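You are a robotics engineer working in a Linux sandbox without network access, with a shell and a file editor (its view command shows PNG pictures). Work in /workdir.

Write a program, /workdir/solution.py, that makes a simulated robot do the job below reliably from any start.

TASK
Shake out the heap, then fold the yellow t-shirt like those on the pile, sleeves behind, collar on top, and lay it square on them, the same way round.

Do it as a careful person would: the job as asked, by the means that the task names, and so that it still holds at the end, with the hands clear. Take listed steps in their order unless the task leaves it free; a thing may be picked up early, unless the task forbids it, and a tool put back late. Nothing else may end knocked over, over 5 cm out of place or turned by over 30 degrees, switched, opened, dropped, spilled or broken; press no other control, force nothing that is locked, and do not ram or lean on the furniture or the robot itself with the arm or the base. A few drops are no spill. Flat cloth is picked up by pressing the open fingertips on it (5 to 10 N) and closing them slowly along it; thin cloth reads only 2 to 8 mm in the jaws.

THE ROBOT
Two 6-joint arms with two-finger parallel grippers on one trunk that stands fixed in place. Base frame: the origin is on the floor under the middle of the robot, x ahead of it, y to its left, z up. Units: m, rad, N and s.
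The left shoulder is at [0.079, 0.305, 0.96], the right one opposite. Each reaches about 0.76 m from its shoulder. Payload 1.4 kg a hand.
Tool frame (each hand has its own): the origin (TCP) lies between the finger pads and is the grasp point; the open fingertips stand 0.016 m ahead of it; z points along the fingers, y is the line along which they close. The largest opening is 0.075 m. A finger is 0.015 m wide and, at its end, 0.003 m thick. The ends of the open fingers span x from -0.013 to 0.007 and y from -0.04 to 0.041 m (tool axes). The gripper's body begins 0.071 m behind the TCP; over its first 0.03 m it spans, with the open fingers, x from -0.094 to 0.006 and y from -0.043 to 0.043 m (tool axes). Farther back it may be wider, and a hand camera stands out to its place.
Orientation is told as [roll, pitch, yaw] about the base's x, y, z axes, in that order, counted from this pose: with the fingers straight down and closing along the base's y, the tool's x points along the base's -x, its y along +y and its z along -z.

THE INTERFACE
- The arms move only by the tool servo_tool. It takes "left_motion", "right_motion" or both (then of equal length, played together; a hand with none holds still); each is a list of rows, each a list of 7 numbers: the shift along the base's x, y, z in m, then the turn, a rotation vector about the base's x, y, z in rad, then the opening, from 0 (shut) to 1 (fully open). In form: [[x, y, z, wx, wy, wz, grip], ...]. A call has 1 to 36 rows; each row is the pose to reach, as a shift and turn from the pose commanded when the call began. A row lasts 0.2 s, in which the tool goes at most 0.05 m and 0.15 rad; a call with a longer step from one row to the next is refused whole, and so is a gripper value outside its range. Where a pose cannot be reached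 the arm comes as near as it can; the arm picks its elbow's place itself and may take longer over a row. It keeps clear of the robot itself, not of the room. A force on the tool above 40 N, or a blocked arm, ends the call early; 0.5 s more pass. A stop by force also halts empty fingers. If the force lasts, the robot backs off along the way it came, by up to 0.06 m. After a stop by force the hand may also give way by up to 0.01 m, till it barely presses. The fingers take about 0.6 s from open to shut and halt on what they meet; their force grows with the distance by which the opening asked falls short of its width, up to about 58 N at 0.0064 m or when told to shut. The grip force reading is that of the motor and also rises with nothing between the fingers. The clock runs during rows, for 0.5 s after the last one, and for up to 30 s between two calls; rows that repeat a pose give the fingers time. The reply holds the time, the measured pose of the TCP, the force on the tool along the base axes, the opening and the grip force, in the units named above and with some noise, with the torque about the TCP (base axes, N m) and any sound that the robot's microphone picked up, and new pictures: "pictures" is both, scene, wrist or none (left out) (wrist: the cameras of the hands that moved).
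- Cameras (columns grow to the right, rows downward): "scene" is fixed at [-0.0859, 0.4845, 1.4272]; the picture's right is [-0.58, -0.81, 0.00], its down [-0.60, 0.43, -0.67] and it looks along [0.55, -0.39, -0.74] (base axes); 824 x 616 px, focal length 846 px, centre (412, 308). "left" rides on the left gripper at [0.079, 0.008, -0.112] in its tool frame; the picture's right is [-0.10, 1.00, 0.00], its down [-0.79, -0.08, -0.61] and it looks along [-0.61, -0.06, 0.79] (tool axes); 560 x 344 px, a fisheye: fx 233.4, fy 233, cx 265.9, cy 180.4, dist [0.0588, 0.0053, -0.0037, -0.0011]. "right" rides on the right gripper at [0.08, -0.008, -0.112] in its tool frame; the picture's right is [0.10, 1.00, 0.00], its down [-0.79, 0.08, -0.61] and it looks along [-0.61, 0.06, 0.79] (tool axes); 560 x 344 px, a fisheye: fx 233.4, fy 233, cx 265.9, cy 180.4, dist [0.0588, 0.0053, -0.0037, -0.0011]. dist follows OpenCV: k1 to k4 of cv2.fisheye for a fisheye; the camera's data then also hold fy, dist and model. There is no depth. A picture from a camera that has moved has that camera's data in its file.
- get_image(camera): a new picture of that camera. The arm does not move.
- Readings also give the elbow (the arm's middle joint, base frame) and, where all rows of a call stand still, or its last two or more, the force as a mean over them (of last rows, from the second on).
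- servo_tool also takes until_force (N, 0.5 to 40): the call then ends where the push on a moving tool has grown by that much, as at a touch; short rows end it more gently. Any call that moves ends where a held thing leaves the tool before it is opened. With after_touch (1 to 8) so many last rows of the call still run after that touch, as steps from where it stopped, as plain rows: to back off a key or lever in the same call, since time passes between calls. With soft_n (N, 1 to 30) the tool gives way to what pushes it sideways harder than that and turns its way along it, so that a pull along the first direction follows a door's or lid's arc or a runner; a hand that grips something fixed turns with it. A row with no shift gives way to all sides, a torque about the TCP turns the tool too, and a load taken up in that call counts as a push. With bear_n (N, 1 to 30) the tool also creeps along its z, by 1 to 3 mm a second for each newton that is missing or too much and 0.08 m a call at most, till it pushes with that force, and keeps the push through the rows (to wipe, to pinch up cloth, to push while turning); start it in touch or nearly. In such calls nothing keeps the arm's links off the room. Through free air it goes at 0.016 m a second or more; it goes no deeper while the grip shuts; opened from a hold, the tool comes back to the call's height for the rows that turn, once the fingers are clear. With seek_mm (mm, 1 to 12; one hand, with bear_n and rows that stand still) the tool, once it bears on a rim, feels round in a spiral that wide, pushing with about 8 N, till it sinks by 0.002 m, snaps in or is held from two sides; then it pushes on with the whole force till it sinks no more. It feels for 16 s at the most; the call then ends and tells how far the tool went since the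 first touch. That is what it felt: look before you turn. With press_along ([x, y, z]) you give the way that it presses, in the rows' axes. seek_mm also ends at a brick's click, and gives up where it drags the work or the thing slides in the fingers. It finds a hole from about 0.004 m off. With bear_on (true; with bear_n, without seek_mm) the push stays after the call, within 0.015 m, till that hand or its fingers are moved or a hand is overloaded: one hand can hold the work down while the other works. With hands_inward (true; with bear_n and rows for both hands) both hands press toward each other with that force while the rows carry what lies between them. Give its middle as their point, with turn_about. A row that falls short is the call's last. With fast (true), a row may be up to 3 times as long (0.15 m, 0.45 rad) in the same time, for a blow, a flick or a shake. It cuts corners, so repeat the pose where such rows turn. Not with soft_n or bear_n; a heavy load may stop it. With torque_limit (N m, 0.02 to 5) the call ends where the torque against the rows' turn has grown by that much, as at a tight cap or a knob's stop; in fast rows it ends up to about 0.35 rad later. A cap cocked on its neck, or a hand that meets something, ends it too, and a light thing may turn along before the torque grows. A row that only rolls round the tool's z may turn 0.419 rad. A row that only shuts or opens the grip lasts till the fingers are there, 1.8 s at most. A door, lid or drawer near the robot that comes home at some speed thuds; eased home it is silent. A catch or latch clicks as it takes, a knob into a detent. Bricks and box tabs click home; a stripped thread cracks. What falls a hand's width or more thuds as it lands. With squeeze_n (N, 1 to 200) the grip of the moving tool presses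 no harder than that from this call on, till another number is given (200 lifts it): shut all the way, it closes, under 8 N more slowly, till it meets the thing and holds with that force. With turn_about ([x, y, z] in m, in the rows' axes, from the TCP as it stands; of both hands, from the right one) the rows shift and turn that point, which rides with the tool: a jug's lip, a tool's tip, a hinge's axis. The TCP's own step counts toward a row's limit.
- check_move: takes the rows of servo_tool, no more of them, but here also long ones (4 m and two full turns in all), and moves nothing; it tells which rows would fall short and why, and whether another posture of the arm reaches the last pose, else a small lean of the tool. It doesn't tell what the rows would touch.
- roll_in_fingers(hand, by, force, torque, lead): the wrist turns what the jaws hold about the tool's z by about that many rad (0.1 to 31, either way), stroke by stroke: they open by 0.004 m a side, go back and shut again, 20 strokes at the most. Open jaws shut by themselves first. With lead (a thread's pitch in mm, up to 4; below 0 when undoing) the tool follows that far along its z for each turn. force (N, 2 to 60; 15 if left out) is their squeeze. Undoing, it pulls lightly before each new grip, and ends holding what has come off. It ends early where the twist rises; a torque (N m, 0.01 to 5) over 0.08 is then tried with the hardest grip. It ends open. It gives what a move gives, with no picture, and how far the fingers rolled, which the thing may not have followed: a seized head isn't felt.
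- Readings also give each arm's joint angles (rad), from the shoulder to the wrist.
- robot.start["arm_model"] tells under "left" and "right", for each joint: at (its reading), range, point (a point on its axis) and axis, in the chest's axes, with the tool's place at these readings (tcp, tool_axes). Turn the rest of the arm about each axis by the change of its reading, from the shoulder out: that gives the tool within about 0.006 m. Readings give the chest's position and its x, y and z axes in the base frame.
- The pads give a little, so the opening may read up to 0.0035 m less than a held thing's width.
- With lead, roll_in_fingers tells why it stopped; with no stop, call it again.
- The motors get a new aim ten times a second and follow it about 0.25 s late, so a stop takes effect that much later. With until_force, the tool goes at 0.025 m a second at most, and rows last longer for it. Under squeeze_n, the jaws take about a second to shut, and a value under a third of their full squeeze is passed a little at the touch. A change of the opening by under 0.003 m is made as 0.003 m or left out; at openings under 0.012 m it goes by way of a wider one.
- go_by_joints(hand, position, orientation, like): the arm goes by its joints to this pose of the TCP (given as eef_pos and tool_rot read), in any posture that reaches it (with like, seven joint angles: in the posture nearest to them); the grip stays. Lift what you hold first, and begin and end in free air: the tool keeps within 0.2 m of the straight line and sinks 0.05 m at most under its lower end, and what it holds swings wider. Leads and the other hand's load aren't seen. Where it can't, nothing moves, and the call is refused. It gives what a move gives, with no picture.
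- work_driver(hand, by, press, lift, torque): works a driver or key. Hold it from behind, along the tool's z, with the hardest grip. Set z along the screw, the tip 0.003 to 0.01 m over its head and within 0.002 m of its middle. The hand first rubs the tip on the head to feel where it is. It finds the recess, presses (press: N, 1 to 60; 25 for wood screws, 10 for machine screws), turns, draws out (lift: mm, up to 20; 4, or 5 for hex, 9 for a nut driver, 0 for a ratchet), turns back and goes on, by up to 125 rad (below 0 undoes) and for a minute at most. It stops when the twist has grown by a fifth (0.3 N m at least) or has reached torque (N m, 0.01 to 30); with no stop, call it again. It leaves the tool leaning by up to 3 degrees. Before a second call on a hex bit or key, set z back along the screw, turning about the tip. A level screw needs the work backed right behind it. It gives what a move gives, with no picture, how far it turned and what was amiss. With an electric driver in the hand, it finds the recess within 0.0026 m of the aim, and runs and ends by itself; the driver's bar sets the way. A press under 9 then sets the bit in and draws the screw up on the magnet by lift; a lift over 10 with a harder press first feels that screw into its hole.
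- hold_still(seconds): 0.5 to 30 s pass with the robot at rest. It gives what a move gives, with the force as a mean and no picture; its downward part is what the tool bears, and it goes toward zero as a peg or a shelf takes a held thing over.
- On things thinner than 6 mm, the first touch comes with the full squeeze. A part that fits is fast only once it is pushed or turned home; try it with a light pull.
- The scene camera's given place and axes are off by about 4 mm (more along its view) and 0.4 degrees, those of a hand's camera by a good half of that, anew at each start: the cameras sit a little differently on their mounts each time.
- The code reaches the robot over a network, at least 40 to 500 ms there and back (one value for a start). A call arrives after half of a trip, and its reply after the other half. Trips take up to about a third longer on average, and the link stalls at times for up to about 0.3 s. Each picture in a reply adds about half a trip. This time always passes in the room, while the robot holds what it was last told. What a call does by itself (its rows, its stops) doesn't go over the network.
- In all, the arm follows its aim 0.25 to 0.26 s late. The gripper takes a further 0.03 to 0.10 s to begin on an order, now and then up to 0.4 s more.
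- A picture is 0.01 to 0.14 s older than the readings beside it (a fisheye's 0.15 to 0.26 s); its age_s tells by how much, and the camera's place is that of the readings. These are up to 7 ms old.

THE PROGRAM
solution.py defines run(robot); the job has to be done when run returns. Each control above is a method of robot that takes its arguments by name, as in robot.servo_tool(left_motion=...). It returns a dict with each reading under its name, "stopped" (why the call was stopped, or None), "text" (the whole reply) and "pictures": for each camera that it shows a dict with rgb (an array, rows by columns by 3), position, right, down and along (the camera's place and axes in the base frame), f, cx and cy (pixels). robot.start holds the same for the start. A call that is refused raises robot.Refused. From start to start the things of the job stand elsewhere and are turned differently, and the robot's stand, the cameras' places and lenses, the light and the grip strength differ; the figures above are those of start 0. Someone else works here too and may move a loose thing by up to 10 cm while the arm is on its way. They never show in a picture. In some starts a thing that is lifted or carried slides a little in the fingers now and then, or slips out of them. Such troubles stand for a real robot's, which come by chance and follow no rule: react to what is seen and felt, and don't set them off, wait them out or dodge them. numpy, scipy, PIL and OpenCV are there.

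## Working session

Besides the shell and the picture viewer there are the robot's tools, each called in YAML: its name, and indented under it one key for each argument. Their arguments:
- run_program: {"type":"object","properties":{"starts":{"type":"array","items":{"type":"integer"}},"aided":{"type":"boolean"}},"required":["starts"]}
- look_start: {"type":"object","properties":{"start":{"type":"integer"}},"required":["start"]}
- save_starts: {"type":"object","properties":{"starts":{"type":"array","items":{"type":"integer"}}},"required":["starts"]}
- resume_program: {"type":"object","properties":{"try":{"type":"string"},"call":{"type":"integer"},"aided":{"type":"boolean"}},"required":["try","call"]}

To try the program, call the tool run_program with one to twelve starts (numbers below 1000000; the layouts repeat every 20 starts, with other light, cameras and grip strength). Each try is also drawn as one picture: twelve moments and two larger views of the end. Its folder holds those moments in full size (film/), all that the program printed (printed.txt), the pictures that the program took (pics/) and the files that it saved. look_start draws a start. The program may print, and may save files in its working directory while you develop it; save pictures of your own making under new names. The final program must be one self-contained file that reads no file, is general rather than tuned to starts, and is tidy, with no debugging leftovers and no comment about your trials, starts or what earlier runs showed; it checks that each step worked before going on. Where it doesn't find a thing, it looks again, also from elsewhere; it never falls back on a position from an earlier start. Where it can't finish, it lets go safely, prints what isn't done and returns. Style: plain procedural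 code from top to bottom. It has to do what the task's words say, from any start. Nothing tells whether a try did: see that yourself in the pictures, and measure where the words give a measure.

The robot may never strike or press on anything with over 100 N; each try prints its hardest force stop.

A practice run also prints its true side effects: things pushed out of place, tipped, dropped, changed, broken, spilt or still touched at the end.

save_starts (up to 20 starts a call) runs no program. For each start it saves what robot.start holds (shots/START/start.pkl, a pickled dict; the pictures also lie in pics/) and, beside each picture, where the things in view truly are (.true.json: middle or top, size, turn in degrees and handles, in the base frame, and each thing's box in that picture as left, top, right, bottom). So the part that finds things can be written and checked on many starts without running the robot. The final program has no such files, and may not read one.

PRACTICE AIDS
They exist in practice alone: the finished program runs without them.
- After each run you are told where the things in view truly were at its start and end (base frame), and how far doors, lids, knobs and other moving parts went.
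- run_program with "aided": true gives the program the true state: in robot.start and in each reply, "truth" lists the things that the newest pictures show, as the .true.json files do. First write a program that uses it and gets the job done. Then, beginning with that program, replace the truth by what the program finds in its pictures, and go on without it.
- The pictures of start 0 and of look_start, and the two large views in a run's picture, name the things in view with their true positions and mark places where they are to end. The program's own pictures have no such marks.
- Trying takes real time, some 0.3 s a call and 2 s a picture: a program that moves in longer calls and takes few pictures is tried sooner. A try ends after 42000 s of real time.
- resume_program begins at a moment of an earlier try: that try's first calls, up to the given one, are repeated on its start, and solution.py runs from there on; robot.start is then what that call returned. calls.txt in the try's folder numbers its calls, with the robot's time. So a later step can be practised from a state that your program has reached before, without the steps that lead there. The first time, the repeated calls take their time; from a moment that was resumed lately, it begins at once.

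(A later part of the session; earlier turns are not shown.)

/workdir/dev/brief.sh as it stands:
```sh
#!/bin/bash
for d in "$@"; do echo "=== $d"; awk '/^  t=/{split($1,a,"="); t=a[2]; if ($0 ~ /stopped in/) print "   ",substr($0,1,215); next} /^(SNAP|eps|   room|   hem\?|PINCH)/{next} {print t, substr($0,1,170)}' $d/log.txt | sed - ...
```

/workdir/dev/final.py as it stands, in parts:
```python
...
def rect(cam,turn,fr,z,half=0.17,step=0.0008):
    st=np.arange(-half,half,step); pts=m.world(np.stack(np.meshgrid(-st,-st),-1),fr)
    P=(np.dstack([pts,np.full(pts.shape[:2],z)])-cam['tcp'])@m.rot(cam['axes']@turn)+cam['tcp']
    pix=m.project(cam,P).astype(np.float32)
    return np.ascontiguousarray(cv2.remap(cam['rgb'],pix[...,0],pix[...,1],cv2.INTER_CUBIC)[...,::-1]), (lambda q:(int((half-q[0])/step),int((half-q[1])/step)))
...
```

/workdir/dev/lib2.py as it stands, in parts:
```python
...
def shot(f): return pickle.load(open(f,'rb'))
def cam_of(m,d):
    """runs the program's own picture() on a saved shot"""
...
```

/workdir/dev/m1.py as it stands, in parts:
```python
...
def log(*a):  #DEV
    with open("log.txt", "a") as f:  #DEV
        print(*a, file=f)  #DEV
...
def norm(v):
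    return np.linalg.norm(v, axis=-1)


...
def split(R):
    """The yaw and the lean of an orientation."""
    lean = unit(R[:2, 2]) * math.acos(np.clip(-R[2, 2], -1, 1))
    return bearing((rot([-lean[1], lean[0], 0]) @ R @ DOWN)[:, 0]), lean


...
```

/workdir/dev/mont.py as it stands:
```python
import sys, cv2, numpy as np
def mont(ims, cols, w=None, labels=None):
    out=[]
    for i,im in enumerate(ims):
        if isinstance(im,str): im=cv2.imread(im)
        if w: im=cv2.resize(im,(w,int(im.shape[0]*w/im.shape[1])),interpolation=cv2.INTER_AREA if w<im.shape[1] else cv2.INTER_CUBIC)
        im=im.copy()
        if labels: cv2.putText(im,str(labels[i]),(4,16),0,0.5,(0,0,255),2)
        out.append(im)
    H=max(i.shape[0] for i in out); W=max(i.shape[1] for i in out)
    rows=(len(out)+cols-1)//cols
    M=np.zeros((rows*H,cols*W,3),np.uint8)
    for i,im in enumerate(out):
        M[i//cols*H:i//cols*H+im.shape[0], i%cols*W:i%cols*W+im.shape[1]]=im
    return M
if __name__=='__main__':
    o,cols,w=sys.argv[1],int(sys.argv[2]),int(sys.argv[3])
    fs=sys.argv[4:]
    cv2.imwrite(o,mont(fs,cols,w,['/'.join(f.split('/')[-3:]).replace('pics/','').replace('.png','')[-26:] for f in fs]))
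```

```bash
cd /workdir; awk '/MOVE sleeve/{c++} c==1' runs/043_start61/log.txt | sed 's/array//g; s/np.float64//g' | grep -v -E "folded|^eps|room" | cut -c1-230 | head -40; ls runs/043_start61/shot_* | awk -F_ '$4>455 && $4<500' | head -20
```

```text
MOVE sleeve 1 [0.215 0.338]
PINCH left (([0.687, 0.385]), ([-0.391, -0.92 ])) (0.12780745331442303, ([ 0.635, -0.015])) r 0.617 opening 0.040
  t=463.1 (11s) left to [0.671 0.386 0.817] y0.1 [ 0.6 -0. ] err [-0.001 -0.001  0.001] [-0.001  0.009  0.013] F [-10.7, -2.8, 0.1] open 0.04   
shift left [0.024 0.002] agree 0.92
  t=465.0 (12s) left to [0.695 0.389 0.755] y0.0 [ 0.8 -0.1] err [-0.     0.     0.009] [-0.001  0.003  0.001] F [-13.4, -3.7, 15.7] open 0.04   
  t=465.7 (2s) left to [0.695 0.389 0.762] y0.0 [ 0.8 -0.1] err [0.    0.    0.005] [-0.001  0.001  0.001] F [-3.5, -1.2, 9.7] open 0.04   
  t=467.3 (24s) left to [0.695 0.369 0.762] y0.0 [ 0.8 -0.1] err [0.003 0.017 0.004] [ 0.056 -0.02   0.031] F [-4.1, 4.0, 3.8] open 0.0   
EMPTY ['left'] [0.0]
  t=468.9 (15s) left to [0.698 0.385 0.835] y0.0 [ 0.8 -0. ] err [ 0.001 -0.002 -0.003] [-0.007 -0.006 -0.005] F [-2.8, -0.5, -2.2] open 0.0528   
shift left [0.022 0.002] agree 0.91
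  t=470.9 (5s) left to [0.686 0.384 0.755] y0.3 [0.7 0. ] err [-0.001  0.001  0.011] [ 0.005  0.012 -0.001] F [-14.7, -3.3, 13.7] open 0.0488   
  t=472.4 (30s) left to [0.691 0.36  0.755] y0.3 [0.7 0. ] err [-0.002  0.02   0.009] [0.063 0.009 0.032] F [-6.4, 5.3, 9.6] open 0.0   
EMPTY ['left'] [0.0]
  t=474.0 (9s) left to [0.689 0.381 0.834] y0.3 [0.7 0.1] err [0.001 0.001 0.004] [-0.001 -0.005  0.001] F [-9.5, -1.1, -0.7] open 0.0528   
shift left [0.018 0.006] agree 0.94
  t=475.8 (11s) left to [0.682 0.383 0.755] y0.0 [ 0.7 -0. ] err [-0.002  0.001  0.008] [0.011 0.009 0.01 ] F [-13.5, -2.7, 14.2] open 0.0616   
  t=477.9 (75s) left to [0.682 0.352 0.755] y0.0 [ 0.7 -0. ] err [0.001 0.016 0.008] [ 0.064 -0.001  0.031] F [1.3, 5.6, 11.3] open 0.0   
EMPTY ['left'] [0.0]
TROUBLE the fingers got no hold on the shirt
  t=480.1 (75s) left to [0.649 0.353 0.874] y0.0 [ 0.7 -0. ] err [-0.001  0.003 -0.004] [0.02  0.01  0.001] F [-2.5, 0.2, -3.3] open 0.0352   
  t=483.6 (11s) left to [0.407 0.204 1.251] y1.7 [ 0.8 -0.2] err [ 0.001 -0.003  0.004] [ 0.    -0.01   0.001] F [2.0, 0.2, 4.6] open 0.0084   
  t=483.6 (11s) right to [ 0.38 -0.23  0.98] y0.3 [0. 0.] err [0.001 0.    0.001] [ 0.001 -0.002  0.   ] F [-4.3, -1.4, -2.6] open 0.008   
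SNAP 73 side left [[0.23, 0.166, 0.742], [0.318, 0.36, 0.758], [0.67, 0.378, 0.751], [0.53, 0.06, 0.741]] [0.635, 0.18, 0.742] 0.79 0.783
FOLLOW (np.float32(0.94052595), (([0.293, 0.319]), ([ 0.92 , -0.391])))
WIDTHS 1 [0.107 0.119 0.139 0.206 0.165] corner [0.107 0.028] sleeve [0.214 0.334] widest [0.214 0.334]
runs/043_start61/shot_069_458_left_side.pkl
runs/043_start61/shot_070_463_left_hover.pkl
runs/043_start61/shot_071_468_left_hover.pkl
runs/043_start61/shot_072_474_left_hover.pkl
runs/043_start61/shot_073_483_left_side.pkl
runs/043_start61/shot_074_487_left_hover.pkl
runs/043_start61/shot_075_493_left_hover.pkl
runs/043_start61/shot_076_498_left_hover.pkl
```

```bash
cd /workdir; cat dev/lib2.py; cat > /tmp/v1.py <<'E'
import sys; sys.path.insert(0,'/workdir/dev')
from lib2 import *
import final
m=final.m; ims=[];names=[]
for f in sys.argv[2:]:
    d=shot(f); cam=cam_of(m,d); p,R=d['pose']
    if d['tag']=='hover':
        im,P=final.rect(cam,np.zeros(3),(p[:2],np.array([1.,0])),0.744,0.17,0.0008)
    else:
        im,P=final.rect(cam,d['eps'],(np.array([0.48,0.25]),np.array([1.,0])),0.744,0.34,0.0016)
    ims.append(im); names.append(f.split('/')[-1][5:-4])
cv2.imwrite('/workdir/view/a.png',mont(ims,int(sys.argv[1]),None,names))
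E
python3 /tmp/v1.py 4 runs/043_start61/shot_0{69,70,71,72,73,74,75,76}_*
```

```text
import sys,glob,pickle,numpy as np,cv2,types
sys.path.insert(0,'/workdir/dev')
from mont import mont
def load(*names,quiet=False):
    m=types.ModuleType('m'); g=m.__dict__
    exec(compile(''.join(open('/workdir/dev/%s.py'%n).read() for n in names),'joined','exec'),g)
    g['log']=(lambda *a:None) if quiet else print
    g['keep']=lambda *a:None
    return m
def shot(f): return pickle.load(open(f,'rb'))
def cam_of(m,d):
    """runs the program's own picture() on a saved shot"""
    h=d['hand']; p,R=d['pose']
    class Rb:
        def get_image(s,camera): return dict(pictures={h:d['cam']})
    m.S.update(robot=Rb(),reply={h+'_eef_pos':p,h+'_tool_rot':m.Rotation.from_matrix(R@m.DOWN).as_euler('xyz'),h+'_opening':d['opening']})
    cam=m.picture(h)
    if 'weight' in d: m.S.update(weight=d['weight'],evidence=d['evidence'])
    else: m.S.update(weight=np.eye(3)*400,evidence=400*cam['axes'].T@d.get('turn',np.zeros(3)))
    return cam
def crop(im,x0=0.1,x1=0.85,y0=-0.1,y1=0.7,scale=1.0):
    i=lambda v:int(round((v+0.25)/0.002))
    im=np.ascontiguousarray(im[max(0,i(y0)):i(y1),max(0,i(x0)):i(x1)].swapaxes(0,1)[::-1,::-1])
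    return cv2.resize(im,None,fx=scale,fy=scale,interpolation=cv2.INTER_AREA if scale<1 else cv2.INTER_LINEAR) if scale!=1 else im
def px(xy): return tuple(int(round((v+0.25)/0.002)) for v in xy[:2])
def truth_of(d,name='yellow'):
    for t in d.get('truth') or []:
        if name in t['name']: return t
def name(f): return f.split('/')[-2][4:]+' '+f.split('/')[-1][5:-4].replace('_left','').replace('_right','R')
def box(m,im,frame,hw,w0,w1,col):
    cv2.polylines(im,[np.int32([px(m.world(q,frame)) for q in ((hw,w0),(hw,w1),(-hw,w1),(-hw,w0))])],True,col,1)
```

View /workdir/view/a.png

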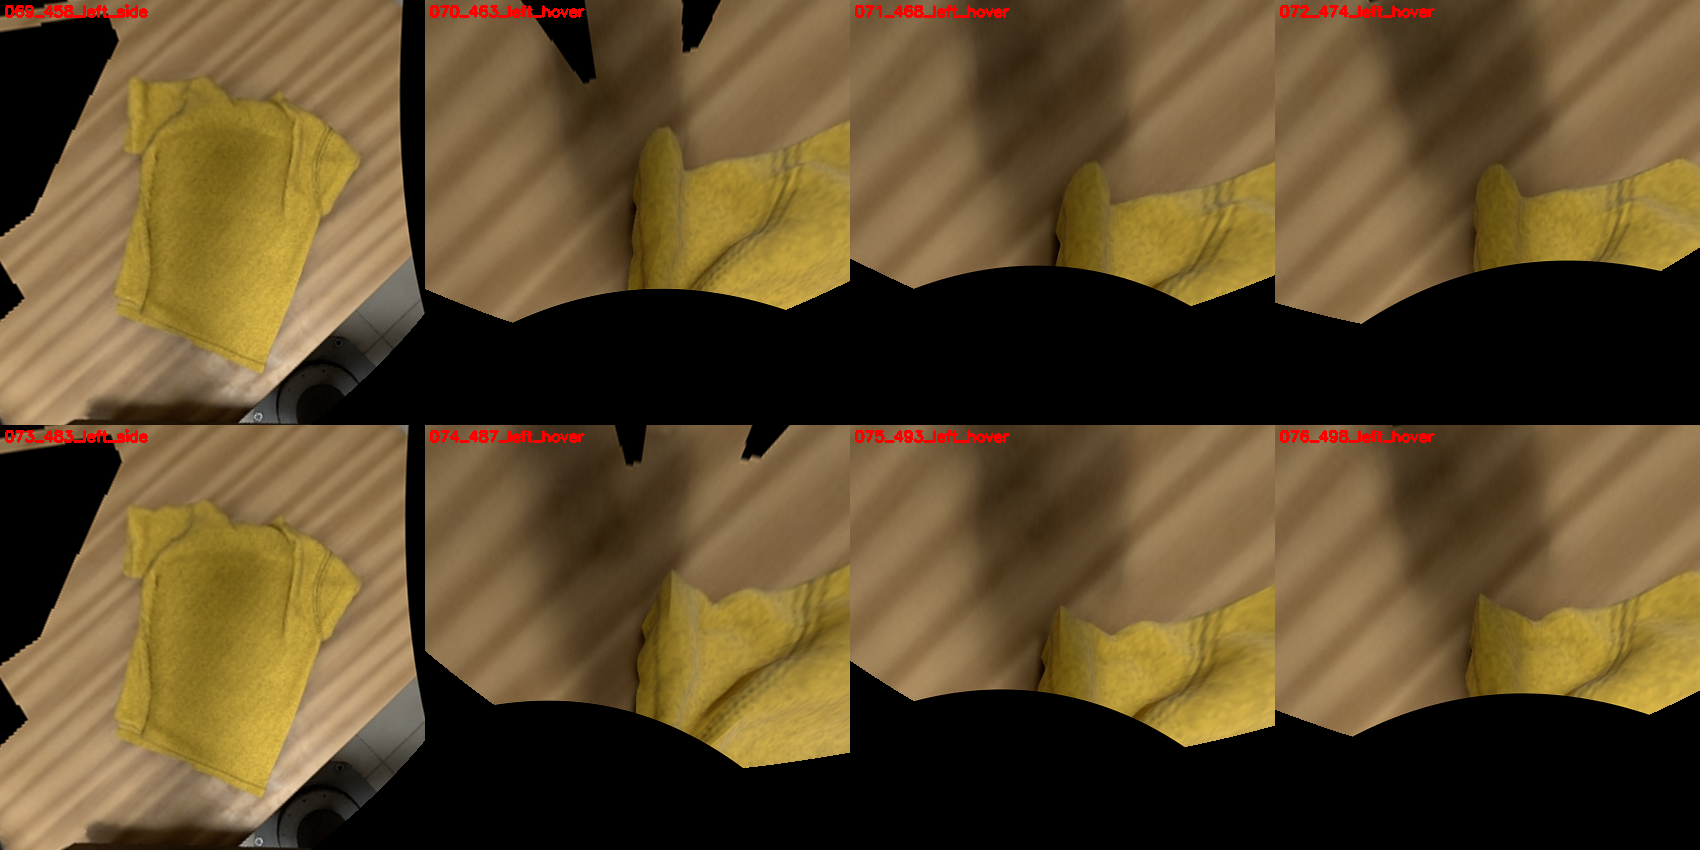

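```bash
cd /workdir; for s in 68 71 76; do echo == $s; tail -4 runs/043_start$s/log.txt | cut -c1-220; tail -3 runs/043_start$s/printed.txt | cut -c1-400; done; echo; for d in runs/04[23]_*; do awk -v d=$d '/MOVE tow/{f=1;n=0} f&&/^  t=/{n++; printf "%s%s ", $1, $2} /^SNAP.*flipped/{if(f) print d; f=0} END{if(f) print d}' $d/log.txt; done; grep -h "refused" runs/043_start82/log.txt; ls -la --time-style=full-iso runs/043_start{68,71,76,82}/log.txt
```

```text
== 68
eps [-0.027  0.034 -0.007]
  t=688.2 (30s) left to [0.52  0.161 0.753] y-2.0 [-0.2 -0.2] err [0.    0.    0.005] [ 0.003 -0.    -0.002] F [2.1, -0.2, 10.6] open 0.0479   
  t=689.8 (73s) left to [0.499 0.171 0.753] y-2.0 [-0.2 -0.2] err [ 0.007 -0.003  0.005] [ 0.002 -0.032 -0.004] F [6.1, -2.3, 10.6] open 0.0046   
  t=690.9 (61s) left to [0.506 0.168 0.779] y-2.0 [-0.1 -0.2] err [-0.001 -0.    -0.005] [-0.     0.002 -0.002] F [0.5, 0.2, -2.1] open 0.0042   
== 71
eps [-0.014  0.007  0.035]
  t=284.8 (52s) left to [0.525 0.168 0.753] y-1.7 [-0.1 -0.2] err [-0.    -0.     0.006] [0.008 0.003 0.004] F [7.5, -2.2, 11.5] open 0.0478   
  t=286.5 (152s) left to [0.501 0.171 0.753] y-1.7 [-0.1 -0.2] err [ 0.006 -0.001  0.007] [ 0.003 -0.017  0.006] F [4.3, -1.8, 14.3] open 0.006   
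  t=287.8 (85s) left to [0.507 0.171 0.782] y-1.7 [-0.1 -0.2] err [ 0.     0.    -0.004] [ 0.005  0.01  -0.002] F [-1.9, 1.5, -2.5] open 0.0052   
== 76
eps [-0.012  0.037 -0.006]
  t=303.8 (104s) left to [0.519 0.168 0.753] y-1.8 [-0.1 -0.2] err [-0.001 -0.     0.007] [ 0.001  0.006 -0.008] F [7.7, -2.2, 9.6] open 0.0483   
  t=305.4 (131s) left to [0.496 0.174 0.753] y-1.8 [-0.1 -0.2] err [ 0.006 -0.001  0.007] [-0.003 -0.019 -0.01 ] F [5.6, -0.5, 12.0] open 0.0061   
  t=307.2 (150s) left to [0.502 0.173 0.781] y-1.8 [-0.1 -0.2] err [ 0.    -0.    -0.004] [-0.001  0.003 -0.005] F [6.0, -2.4, -1.5] open 0.0037   

t=395.6(15s) t=397.5(37s) t=399.1(67s) t=400.8(83s) t=407.4(326s) t=409.8(88s) t=412.6(5s) t=412.6(5s) runs/042_start44
t=600.8(9s) t=602.8(18s) t=604.4(29s) t=606.4(33s) t=614.4(154s) t=615.7(25s) t=619.1(66s) t=621.8(36s) t=629.0(63s) t=633.2(7s) t=633.2(7s) runs/042_start49
t=459.9(13s) t=462.3(34s) t=464.1(60s) t=466.0(61s) t=472.6(144s) t=475.2(30s) t=478.3(4s) t=478.3(4s) runs/042_start50
t=431.7(16s) t=433.6(32s) t=435.2(41s) t=436.4(30s) t=442.9(128s) t=445.3(39s) t=448.1(6s) t=448.1(6s) runs/042_start55
t=263.5(10s) t=265.4(21s) t=266.9(38s) t=268.1(27s) t=274.6(166s) t=277.0(39s) t=279.8(5s) t=279.8(5s) runs/042_start57
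t=457.5(14s) t=459.6(30s) t=461.3(68s) t=463.1(59s) t=469.9(213s) t=472.4(41s) t=475.3(5s) t=475.3(5s) runs/042_start58
t=396.1(16s) t=399.0(31s) t=401.0(80s) t=403.2(88s) t=410.1(350s) t=414.3(156s) t=417.7(81s) t=425.8(146s) t=430.6(10s) t=430.6(10s) runs/042_start59
t=739.1(16s) t=741.5(28s) t=743.4(47s) t=745.3(47s) t=752.0(161s) t=754.6(42s) t=757.7(6s) t=757.7(6s) runs/043_start65
t=385.3(15s) t=387.9(40s) t=389.9(73s) t=391.6(84s) t=398.2(322s) t=400.9(89s) t=404.0(7s) t=404.0(7s) runs/043_start66
t=793.6(13s) t=795.7(25s) t=797.4(47s) t=798.7(35s) t=805.4(179s) t=807.9(42s) t=810.8(7s) t=810.8(7s) runs/043_start67
t=686.5(12s) t=688.2(30s) t=689.8(73s) t=690.9(61s) runs/043_start68
t=282.7(16s) t=284.8(52s) t=286.5(152s) t=287.8(85s) runs/043_start71
t=372.4(15s) t=374.9(34s) t=376.8(63s) t=378.8(75s) t=385.2(246s) t=387.9(73s) t=391.0(7s) t=391.0(7s) runs/043_start73
t=301.8(21s) t=303.8(104s) t=305.4(131s) t=307.2(150s) runs/043_start76
t=262.4(14s) t=264.2(41s) t=265.9(76s) t=267.6(79s) t=273.8(384s) t=276.2(98s) t=279.0(7s) t=279.0(7s) runs/043_start79
t=718.0(19s) t=719.8(95s) t=721.4(107s) t=723.1(107s) t=729.5(345s) t=731.9(99s) t=734.7(9s) t=734.7(9s) runs/043_start79
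t=330.0(24s) t=332.1(105s) t=333.9(192s) t=335.2(143s) t=344.1(75s) t=347.1(7s) t=347.1(7s) runs/043_start82
TROUBLE a move was refused: the controller broke the call off; the robot may have moved
-rw-r--r-- 1 agent agent 84818 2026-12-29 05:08:41.233381193 +0000 runs/043_start68/log.txt
-rw-r--r-- 1 agent agent 29937 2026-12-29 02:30:05.368454799 +0000 runs/043_start71/log.txt
-rw-r--r-- 1 agent agent 32746 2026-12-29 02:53:51.756506933 +0000 runs/043_start76/log.txt
-rw-r--r-- 1 agent agent 71826 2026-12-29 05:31:03.837938518 +0000 runs/043_start82/log.txt
```

```bash
cd /workdir; grep -ho "^  t=[0-9.]* ([0-9]*s)" runs/043_*/log.txt | sed 's/.*(//; s/s)//' | sort -n | tail -30 | tr '\n' ' '; echo; grep -ho "^  t=[0-9.]* ([0-9]*s)" runs/042_*/log.txt | sed 's/.*(//; s/s)//' | sort -n | tail -30 | tr '\n' ' '; echo; for d in runs/043_*; do grep "^  t=" $d/log.txt | awk '{k=$1; if(k!=p){gsub(/[(s)]/,"",$2); s+=$2}; p=k} END{print "'$d'", p, s}'; done; tail -5 runs/043_start82/calls.txt; grep -n -i "refus\|broke" runs/043_start82/calls.txt | head
```

```text
260 262 262 265 265 278 278 279 283 285 285 290 302 311 311 311 315 316 316 319 322 322 322 345 349 349 358 358 380 384 
167 167 167 168 169 173 173 173 173 174 176 177 177 178 178 178 180 181 181 186 186 187 190 194 194 213 227 227 326 350 
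runs/043_start61 t=707.6 14714
runs/043_start63 t=688.9 15303
runs/043_start65 t=805.3 16809
runs/043_start66 t=448.9 9736
runs/043_start67 t=852.0 17097
runs/043_start68 t=690.9 14190
runs/043_start71 t=287.8 4842
runs/043_start72 t=688.0 13512
runs/043_start73 t=436.7 9269
runs/043_start76 t=307.2 6228
runs/043_start79 t=773.5 16021
runs/043_start82 t=686.4 14829
325 677.6 s servo_tool
326 680.5 s servo_tool
327 680.8 s get_image
328 684.2 s servo_tool
329 686.4 s servo_tool
```

```bash
cd /workdir; cat > /tmp/t41.py <<'E'
import re,glob,numpy as np,collections
pat=re.compile(r'  t=([\d.]+) \((\d+)s\) (left|right) to \[([^\]]*)\].* open (\S+)')
D=collections.defaultdict(list)
for d in sorted(glob.glob('runs/043_*')):
    move=None; tp=0
    for l in open(d+'/log.txt'):
        if l.startswith('MOVE'): move=l.split()[1]
        m=pat.match(l)
        if m and float(m[1])!=tp:
            z=float(m[4].split()[2]); o=float(m[5]); dt=float(m[1])-tp; tp=float(m[1])
            kind='held' if o<0.0068 or (move in('lay','tow','flip') and o<0.0095 and z<1.1) else 'open'
            D[move,kind,'hi' if z>0.95 else 'lo'].append((int(m[2]),dt))
for k,v in sorted(D.items(),key=str):
    v=np.array(v); i=v[:,0].argmax()
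    print(k,len(v),'real p50 %d p90 %d max %d (dt %.1f) | dt p50 %.1f max %.1f | sum %d'%(*np.percentile(v[:,0],[50,90,100]),v[i,1],np.median(v[:,1]),v[:,1].max(),v[:,0].sum()))
E
python3 /tmp/t41.py
```

```text
('change', 'held', 'hi') 17 real p50 91 p90 118 max 152 (dt 4.0) | dt p50 3.1 max 5.0 | sum 1555
('change', 'held', 'lo') 26 real p50 101 p90 138 max 193 (dt 3.6) | dt p50 3.0 max 3.9 | sum 2612
('change', 'open', 'hi') 15 real p50 72 p90 92 max 101 (dt 2.4) | dt p50 2.6 max 7.3 | sum 756
('change', 'open', 'lo') 51 real p50 39 p90 73 max 112 (dt 2.1) | dt p50 2.1 max 5.6 | sum 2161
('corner', 'held', 'hi') 3 real p50 10 p90 12 max 13 (dt 4.8) | dt p50 4.5 max 4.8 | sum 33
('corner', 'held', 'lo') 44 real p50 57 p90 110 max 152 (dt 1.7) | dt p50 1.8 max 2.1 | sum 2937
('corner', 'open', 'hi') 18 real p50 11 p90 13 max 18 (dt 4.7) | dt p50 4.6 max 5.0 | sum 214
('corner', 'open', 'lo') 94 real p50 25 p90 59 max 160 (dt 2.5) | dt p50 2.2 max 5.7 | sum 3049
('flip', 'held', 'hi') 12 real p50 150 p90 346 max 358 (dt 3.4) | dt p50 3.3 max 3.5 | sum 2009
('flip', 'held', 'lo') 20 real p50 123 p90 241 max 259 (dt 1.9) | dt p50 2.6 max 3.3 | sum 2651
('flip', 'open', 'hi') 8 real p50 7 p90 9 max 11 (dt 3.0) | dt p50 3.0 max 3.2 | sum 61
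('flip', 'open', 'lo') 33 real p50 47 p90 145 max 285 (dt 2.7) | dt p50 2.8 max 4.2 | sum 2126
('half', 'held', 'hi') 1 real p50 15 p90 15 max 15 (dt 3.2) | dt p50 3.2 max 3.2 | sum 15
('half', 'held', 'lo') 21 real p50 112 p90 225 max 316 (dt 3.8) | dt p50 2.0 max 3.9 | sum 2783
('half', 'open', 'hi') 9 real p50 10 p90 15 max 18 (dt 3.3) | dt p50 3.1 max 3.3 | sum 99
('half', 'open', 'lo') 43 real p50 41 p90 100 max 262 (dt 2.5) | dt p50 2.3 max 6.1 | sum 2337
('hem', 'held', 'hi') 91 real p50 98 p90 154 max 311 (dt 4.2) | dt p50 3.5 max 4.9 | sum 9933
('hem', 'held', 'lo') 96 real p50 77 p90 129 max 224 (dt 3.8) | dt p50 2.0 max 4.5 | sum 7985
('hem', 'open', 'hi') 43 real p50 9 p90 14 max 54 (dt 2.6) | dt p50 3.4 max 6.2 | sum 478
('hem', 'open', 'lo') 257 real p50 26 p90 58 max 121 (dt 6.5) | dt p50 2.0 max 6.9 | sum 7963
('lay', 'held', 'hi') 20 real p50 136 p90 258 max 319 (dt 5.3) | dt p50 3.6 max 5.3 | sum 2978
('lay', 'held', 'lo') 18 real p50 163 p90 255 max 290 (dt 3.4) | dt p50 2.7 max 4.5 | sum 2756
('lay', 'open', 'hi') 20 real p50 11 p90 121 max 279 (dt 2.9) | dt p50 3.8 max 5.3 | sum 767
('lay', 'open', 'lo') 38 real p50 46 p90 131 max 380 (dt 7.2) | dt p50 2.7 max 8.4 | sum 2577
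('pair', 'held', 'hi') 110 real p50 88 p90 171 max 255 (dt 3.2) | dt p50 3.0 max 5.3 | sum 10601
('pair', 'held', 'lo') 122 real p50 72 p90 145 max 247 (dt 3.3) | dt p50 2.2 max 4.3 | sum 10750
('pair', 'open', 'hi') 60 real p50 9 p90 19 max 44 (dt 4.0) | dt p50 3.8 max 6.4 | sum 662
('pair', 'open', 'lo') 267 real p50 34 p90 72 max 247 (dt 2.5) | dt p50 2.3 max 6.8 | sum 10356
('shoulders', 'held', 'hi') 15 real p50 93 p90 147 max 168 (dt 3.5) | dt p50 3.4 max 4.2 | sum 1483
('shoulders', 'held', 'lo') 19 real p50 70 p90 107 max 126 (dt 4.3) | dt p50 1.9 max 4.3 | sum 1422
('shoulders', 'open', 'hi') 6 real p50 10 p90 11 max 11 (dt 4.5) | dt p50 4.1 max 4.5 | sum 59
('shoulders', 'open', 'lo') 37 real p50 38 p90 62 max 103 (dt 2.2) | dt p50 2.2 max 5.6 | sum 1522
('sleeve', 'held', 'hi') 3 real p50 10 p90 10 max 11 (dt 4.2) | dt p50 4.2 max 4.6 | sum 31
('sleeve', 'held', 'lo') 63 real p50 53 p90 123 max 244 (dt 3.4) | dt p50 1.7 max 3.9 | sum 4051
('sleeve', 'open', 'hi') 24 real p50 10 p90 15 max 19 (dt 4.3) | dt p50 4.2 max 4.7 | sum 267
('sleeve', 'open', 'lo') 124 real p50 16 p90 65 max 114 (dt 2.4) | dt p50 2.1 max 5.6 | sum 3383
('tip', 'held', 'hi') 141 real p50 99 p90 171 max 256 (dt 3.5) | dt p50 3.3 max 4.6 | sum 14828
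('tip', 'held', 'lo') 134 real p50 97 p90 162 max 315 (dt 4.7) | dt p50 2.3 max 5.3 | sum 14215
('tip', 'open', 'hi') 78 real p50 9 p90 11 max 190 (dt 3.6) | dt p50 3.9 max 4.3 | sum 940
('tip', 'open', 'lo') 299 real p50 32 p90 66 max 137 (dt 4.5) | dt p50 2.2 max 6.5 | sum 10694
('tow', 'held', 'hi') 2 real p50 8 p90 8 max 9 (dt 3.9) | dt p50 3.5 max 3.9 | sum 16
('tow', 'held', 'lo') 33 real p50 76 p90 235 max 384 (dt 6.2) | dt p50 1.9 max 6.7 | sum 3529
('tow', 'open', 'hi') 13 real p50 7 p90 9 max 10 (dt 3.1) | dt p50 3.1 max 3.8 | sum 96
('tow', 'open', 'lo') 27 real p50 34 p90 98 max 105 (dt 2.1) | dt p50 2.6 max 8.9 | sum 1237
('tuck', 'held', 'hi') 1 real p50 11 p90 11 max 11 (dt 4.9) | dt p50 4.9 max 4.9 | sum 11
('tuck', 'held', 'lo') 11 real p50 59 p90 93 max 113 (dt 2.1) | dt p50 1.9 max 2.2 | sum 750
('tuck', 'open', 'hi') 4 real p50 11 p90 11 max 12 (dt 4.9) | dt p50 4.7 max 4.9 | sum 42
('tuck', 'open', 'lo') 21 real p50 27 p90 57 max 78 (dt 2.5) | dt p50 2.5 max 5.5 | sum 673
(None, 'held', 'hi') 2 real p50 8 p90 8 max 8 (dt 3.9) | dt p50 3.8 max 3.9 | sum 16
(None, 'open', 'hi') 10 real p50 8 p90 8 max 9 (dt 4.1) | dt p50 3.9 max 4.1 | sum 81
```

```bash
cd /workdir; cat dev/after.py; python3 dev/after.py 7 0.75 runs/043_start67:100:680 && python3 -c "
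import cv2; print(cv2.imread('view/a.png').shape)"
```

```text
"""after.py cols scale runs[:from:to]... -> table views after each move"""
import sys; sys.path.insert(0,'/workdir/dev')
from lib2 import *
m=load('m1','m2',quiet=True); ims=[]; names=[]
for a in sys.argv[3:]:
    r,*t=a.split(':'); t=[int(x) for x in t] or [0,9999]
    for f in sorted(glob.glob(r+'/shot_*_left_after_*.pkl')):
        d=shot(f)
        if not t[0]<=d['t']<=t[1] or d['tag']=='after_None': continue
        v=m.read_view([cam_of(m,d)],0.746); im=np.ascontiguousarray(v['top'][...,::-1])
        tr=truth_of(d)
        if tr:
            for k,c in enumerate(tr['own_corners']): cv2.circle(im,px(c),3,((0,0,255),(0,0,255),(255,0,0),(255,0,0))[k],-1)
            cv2.circle(im,px(tr['neck']),3,(0,255,0),-1)
        ims.append(crop(im,0.16,0.8,-0.1,0.62,float(sys.argv[2]))); names.append('%s %d %s'%(r[-2:],d['t'],d['tag'][6:]))
cv2.imwrite('/workdir/view/a.png',mont(ims,int(sys.argv[1]),None,names))
(720, 1890, 3)
```

View /workdir/view/a.png

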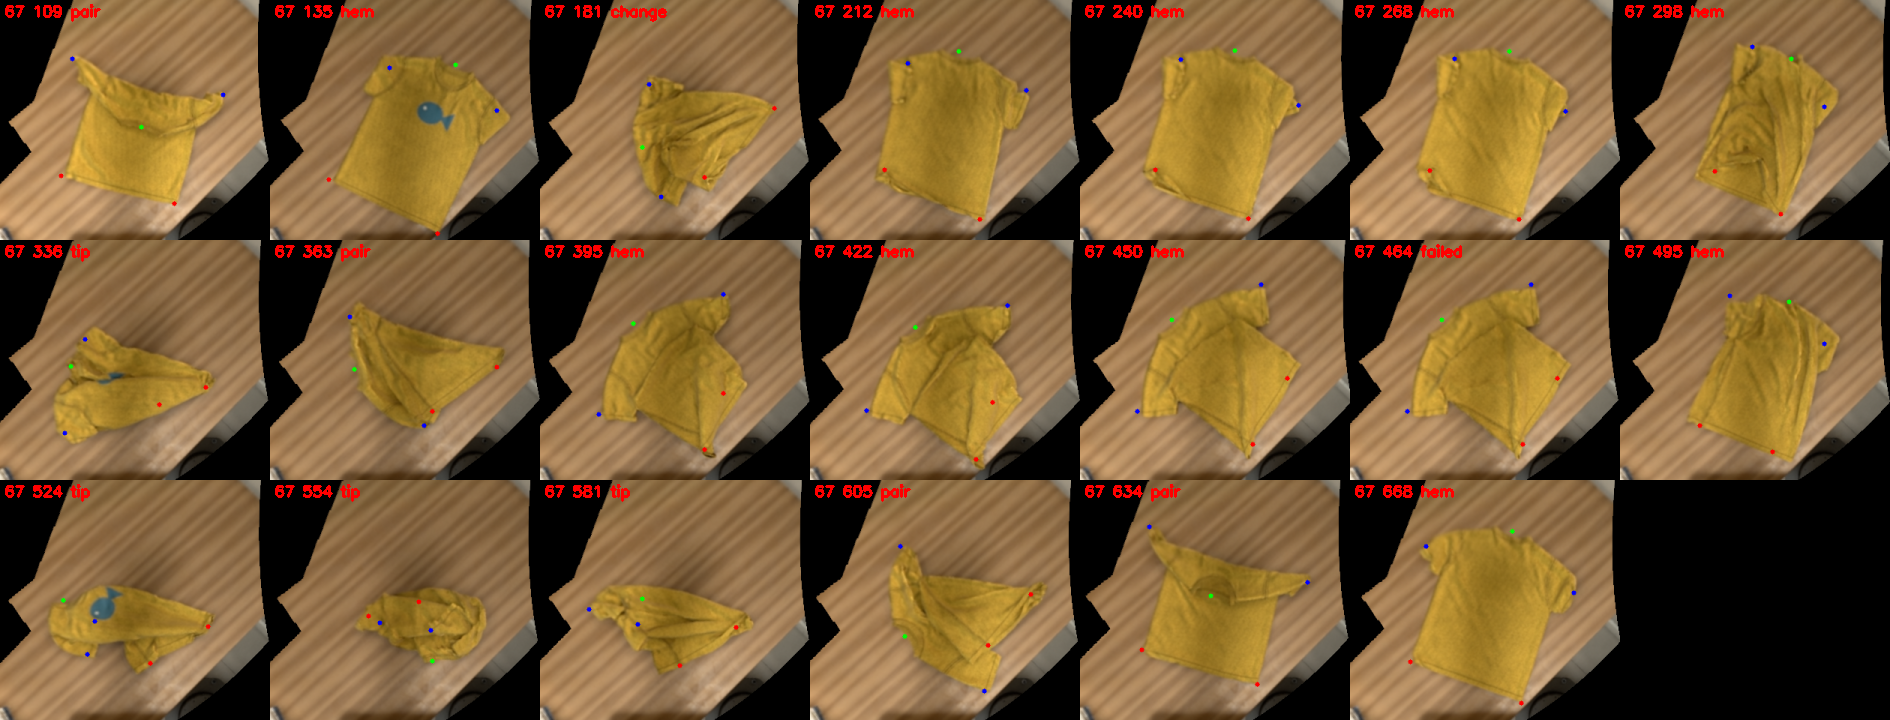

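```bash
cd /workdir; python3 dev/after.py 8 0.66 runs/043_start63:0:700 runs/043_start68:0:600 && python3 -c "
import cv2; print(cv2.imread('view/a.png').shape)"
```

```text
(1266, 1904, 3)
```

View /workdir/view/a.png

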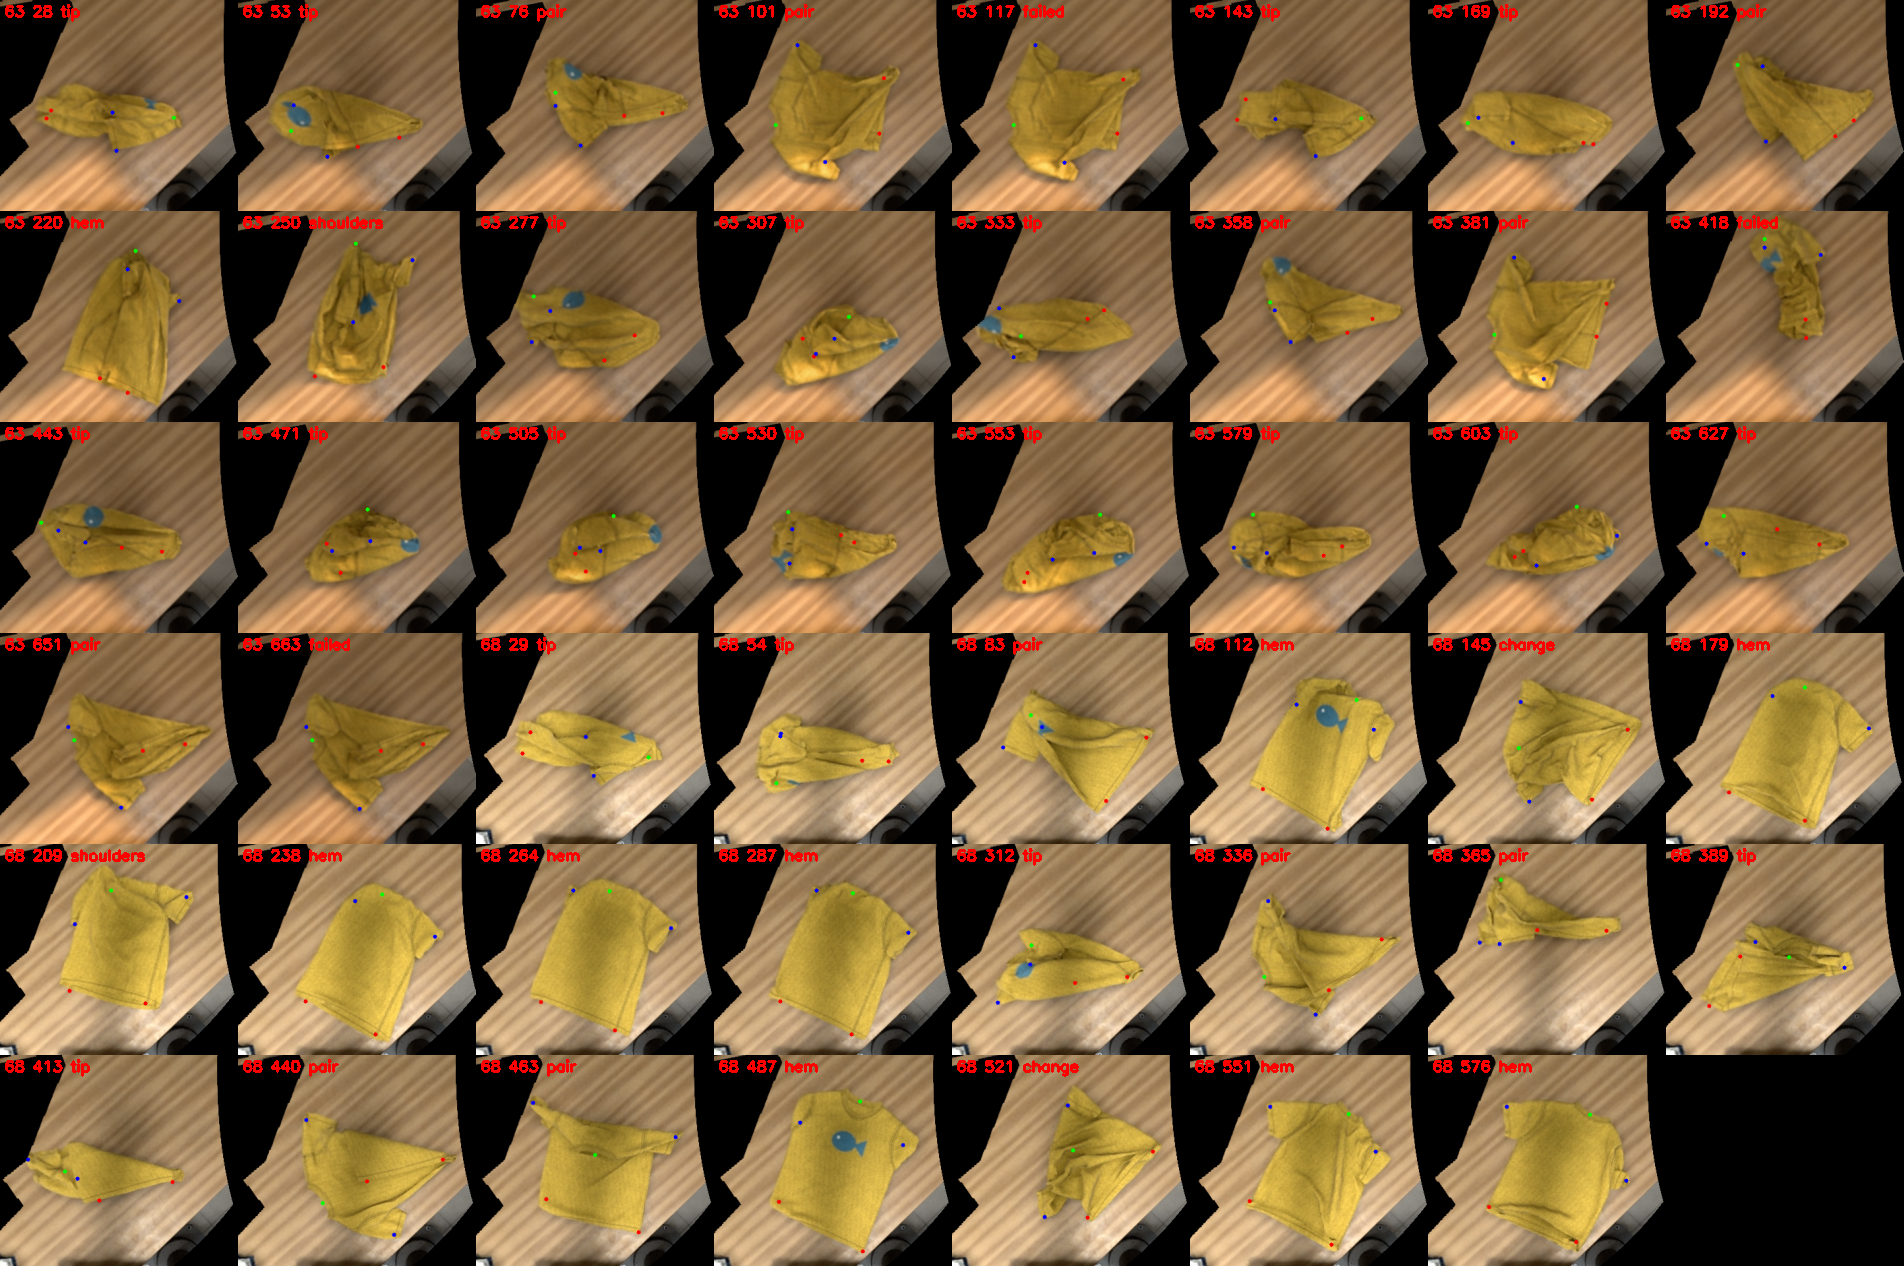

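```bash
cd /workdir; cat > /tmp/t42.py <<'E'
import re,glob,numpy as np,ast
for d in sorted(glob.glob('runs/04[23]_*')):
    L=open(d+'/log.txt').read().split('\n'); out=[]; C=None; t=0; pend=None
    for l in L:
        m=re.match(r'  t=([\d.]+)',l)
        if m: t=float(m[1]); continue
        m=re.match(r'SNAP \d+ (\S+) \S+ (\[\[.*\]\]) (\[[^\]]*\])',l)
        if m and m[1].startswith('after'): C=np.array(ast.literal_eval(m[2]))[:,:2]; N=np.array(ast.literal_eval(m[3]))[:2]
        if l.startswith('MOVE'):
            mv=l.split()[1]
            if mv in('corner','sleeve'): out.append('FLAT@%d'%t); break
            out.append(' '+mv[0].upper())
        if l.startswith('PINCH'):
            xy=np.array(re.search(r'array\(\[([^\]]*)\]',l)[1].split(','),float)
            dd=np.linalg.norm(np.vstack([C,N])-xy,axis=1); k=dd.argmin()
            out.append('hhssn'[k]+('%d'%round(dd[k]*100)))
        if l.startswith('TROUBLE'): out.append('!')
        if l.startswith('STATE') and 'hem None' not in l and l.split()[1]=='hem': out.append('+' if float(l.split()[-1])>0.002 else '')
    print(d[-2:],''.join(out))
E
python3 /tmp/t42.py
```

```text
44  Tn4 Th2 Ps7h2 Ps1s2! Ts10 Th1 Ps9h1 Hh2h3+ Ch1h2 Hh0h2FLAT@273
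45  Tn2 Th8 Ps8h8 Tn5 Th0 Ps8h2 Ps10s2! Th0 Ts6 Ph0s6 Ph0s2 Ph2s4 Ps1s2 Hh2h2+ Ch1h3
47  Th4 Tn5 Th1 Ps1h1 Ps2s2 Hh3h2! Tn3 Th3 Ps9h5 Ps1h5 Hh4h3 Hh3h2 Hh3h2 Hh3h3! Th6 Ts5
49  Ts9 Ts2 Ph3s0 Ps2s1 Hh1h2+ Ch1h2 Hh5h1 Ts6 Ts2 Ph2s1 Ps3s1 Hh2h1+ Ch2h2 Hh1h2FLAT@411
50  Ts3 Ts1 Ph5s2 Ph1s2 Ps5s1 Hh4h1+ Ch3h2! Ch3h2! Th3 Ps5h1 Ps2s2 Hh3h2FLAT@315
52  Tn5 Th4 Ps4h3 Ps2s2 Ph0s3 Ps2s1 Th1 Ts3 Ph3s0 Ps3s1 Hh2h2+ Ch2h2 Hh2h3! Ts5
54  Tn4 Th3 Pn7h5 Ps1h5 Hh4h1 Hh3h2 Hh3h3 Hh3h3! Th2 Pn1h3 Hh4h2+ Ch4h4 Hh3h3! Hh3h3! Th3 Pn3h6 Hh3h1 Hh3h1
55  Tn1 Th3 Ps4h3 Th7 Ts1 Ps2s2 Hh3h2+ Ch2h3 Hh0h3 Hh2h3 Hh1h3FLAT@303
57  Tn3 Th1 Ps2h1 Ps2s1 Hh2h3FLAT@137
58  Tn4 Th2 Ps3h1 Pn6h3 Ps1h2 Ps1s1! Ts2 Th3 Ps2h0 Ps2s1 Hh2h2FLAT@326
59  Ts4 Ts1 Ph0s1 Ps1s1 Hh3h2+ Ch3h2 Hh2h3FLAT@239
62  Ts3 Ts1 Ph1s1 Ps1s1 Hh3h2+ Ch3h2 Hh2h2FLAT@194
61  Tn4 Th3 Hs10h2 Hs4h4 Th2 Ps5h2 Ps5s1! Ts1 Ts6 Ph2s7 Ps2s2 Hh1h3+ Ch1h2 Hh4h3 Sn5s1 Hh2h2FLAT@442
63  Tn3 Th3 Pn7h8 Ps2h8 Ps6h5! Tn5 Th3 Pn2h9 Hh10h7 Sn1s2 Th3 Ts9 Th12 Ps9h11 Ps1h9 Hh8h6! Th9 Ts12 Ts13 Th8 Ts6 Th6 Ts5 Th9 Pn6h9 Ps2h9! Ts9!
65  Tn4 Th7 Pn6h7 Ps1h8 Ps2h5! Th10 Ts9 Ph4s7 Ps1s1 Ph1s4 Ph0n4! Ts2 Th1 Pn6h1 Ch3h1 Hh2h3 Ss1s5 Hh2h2FLAT@580
66  Tn2 Th2 Ps10h2 Hh0h1 Hh1h1 Ss0s9 Hh1h1 Hh0h1FLAT@250
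67  Th4 Tn4 Ph2s7 Ps1s1 Hh3h2+ Ch3h2 Hh3h2 Hh4h1 Hh3h2 Hh7h2 Th5 Ps2h3 Hs2h3 Hs4h2 Hs4h2 Hh2h3! Hh2h3 Th1 Ts11 Th4 Ps1h4 Ps1s1 Hh3h2FLAT@668
68  Tn4 Th4 Pn6h4 Hh2h2+ Ch3h0 Hh0h4 Ss6s1 Hh1h2 Hh2h3 Hh1h2 Th2 Ps1h5 Pn4h6 Ts1 Th4 Ps2h4 Ps2s1 Hh3h2+ Ch2h2 Hh3h1 Hh3h2FLAT@576
71  Tn1 Th3 Ps3h3 Ps2s2 Hh2h2FLAT@141
72  Tn4 Th4 Ps4h1 Ps2h2 Ps6h1 Ps7s1! Ts2 Ts3 Ph1s2 Ps2s3! Hh2h2+ Ch2h2 Hh3h2! Th3 Ps8h4 Ps2h3! Tn6 Th3 Ps2h2 Ps1s2 Hh2h2!
73  Tn5 Th4 Ps5h3 Ps2s2 Hh2h2FLAT@188
76  Ts7 Ts3 Ps1s2 Hh3h2+ Ch2h2 Hh2h2FLAT@174
79  Ts1 Th1 Ps1h1 Ps1s1 Hh2h3FLAT@141
82  Ts3 Th1 Ps0h3 Hs3h3 Hh1h8 Ss1n11 Hh2h2FLAT@206
```

```bash
cd /workdir; python3 dev/after.py 8 0.66 runs/043_start72:0:700 runs/043_start65:0:600 && python3 -c "
import cv2; print(cv2.imread('view/a.png').shape)"
```

```text
(1055, 1904, 3)
```

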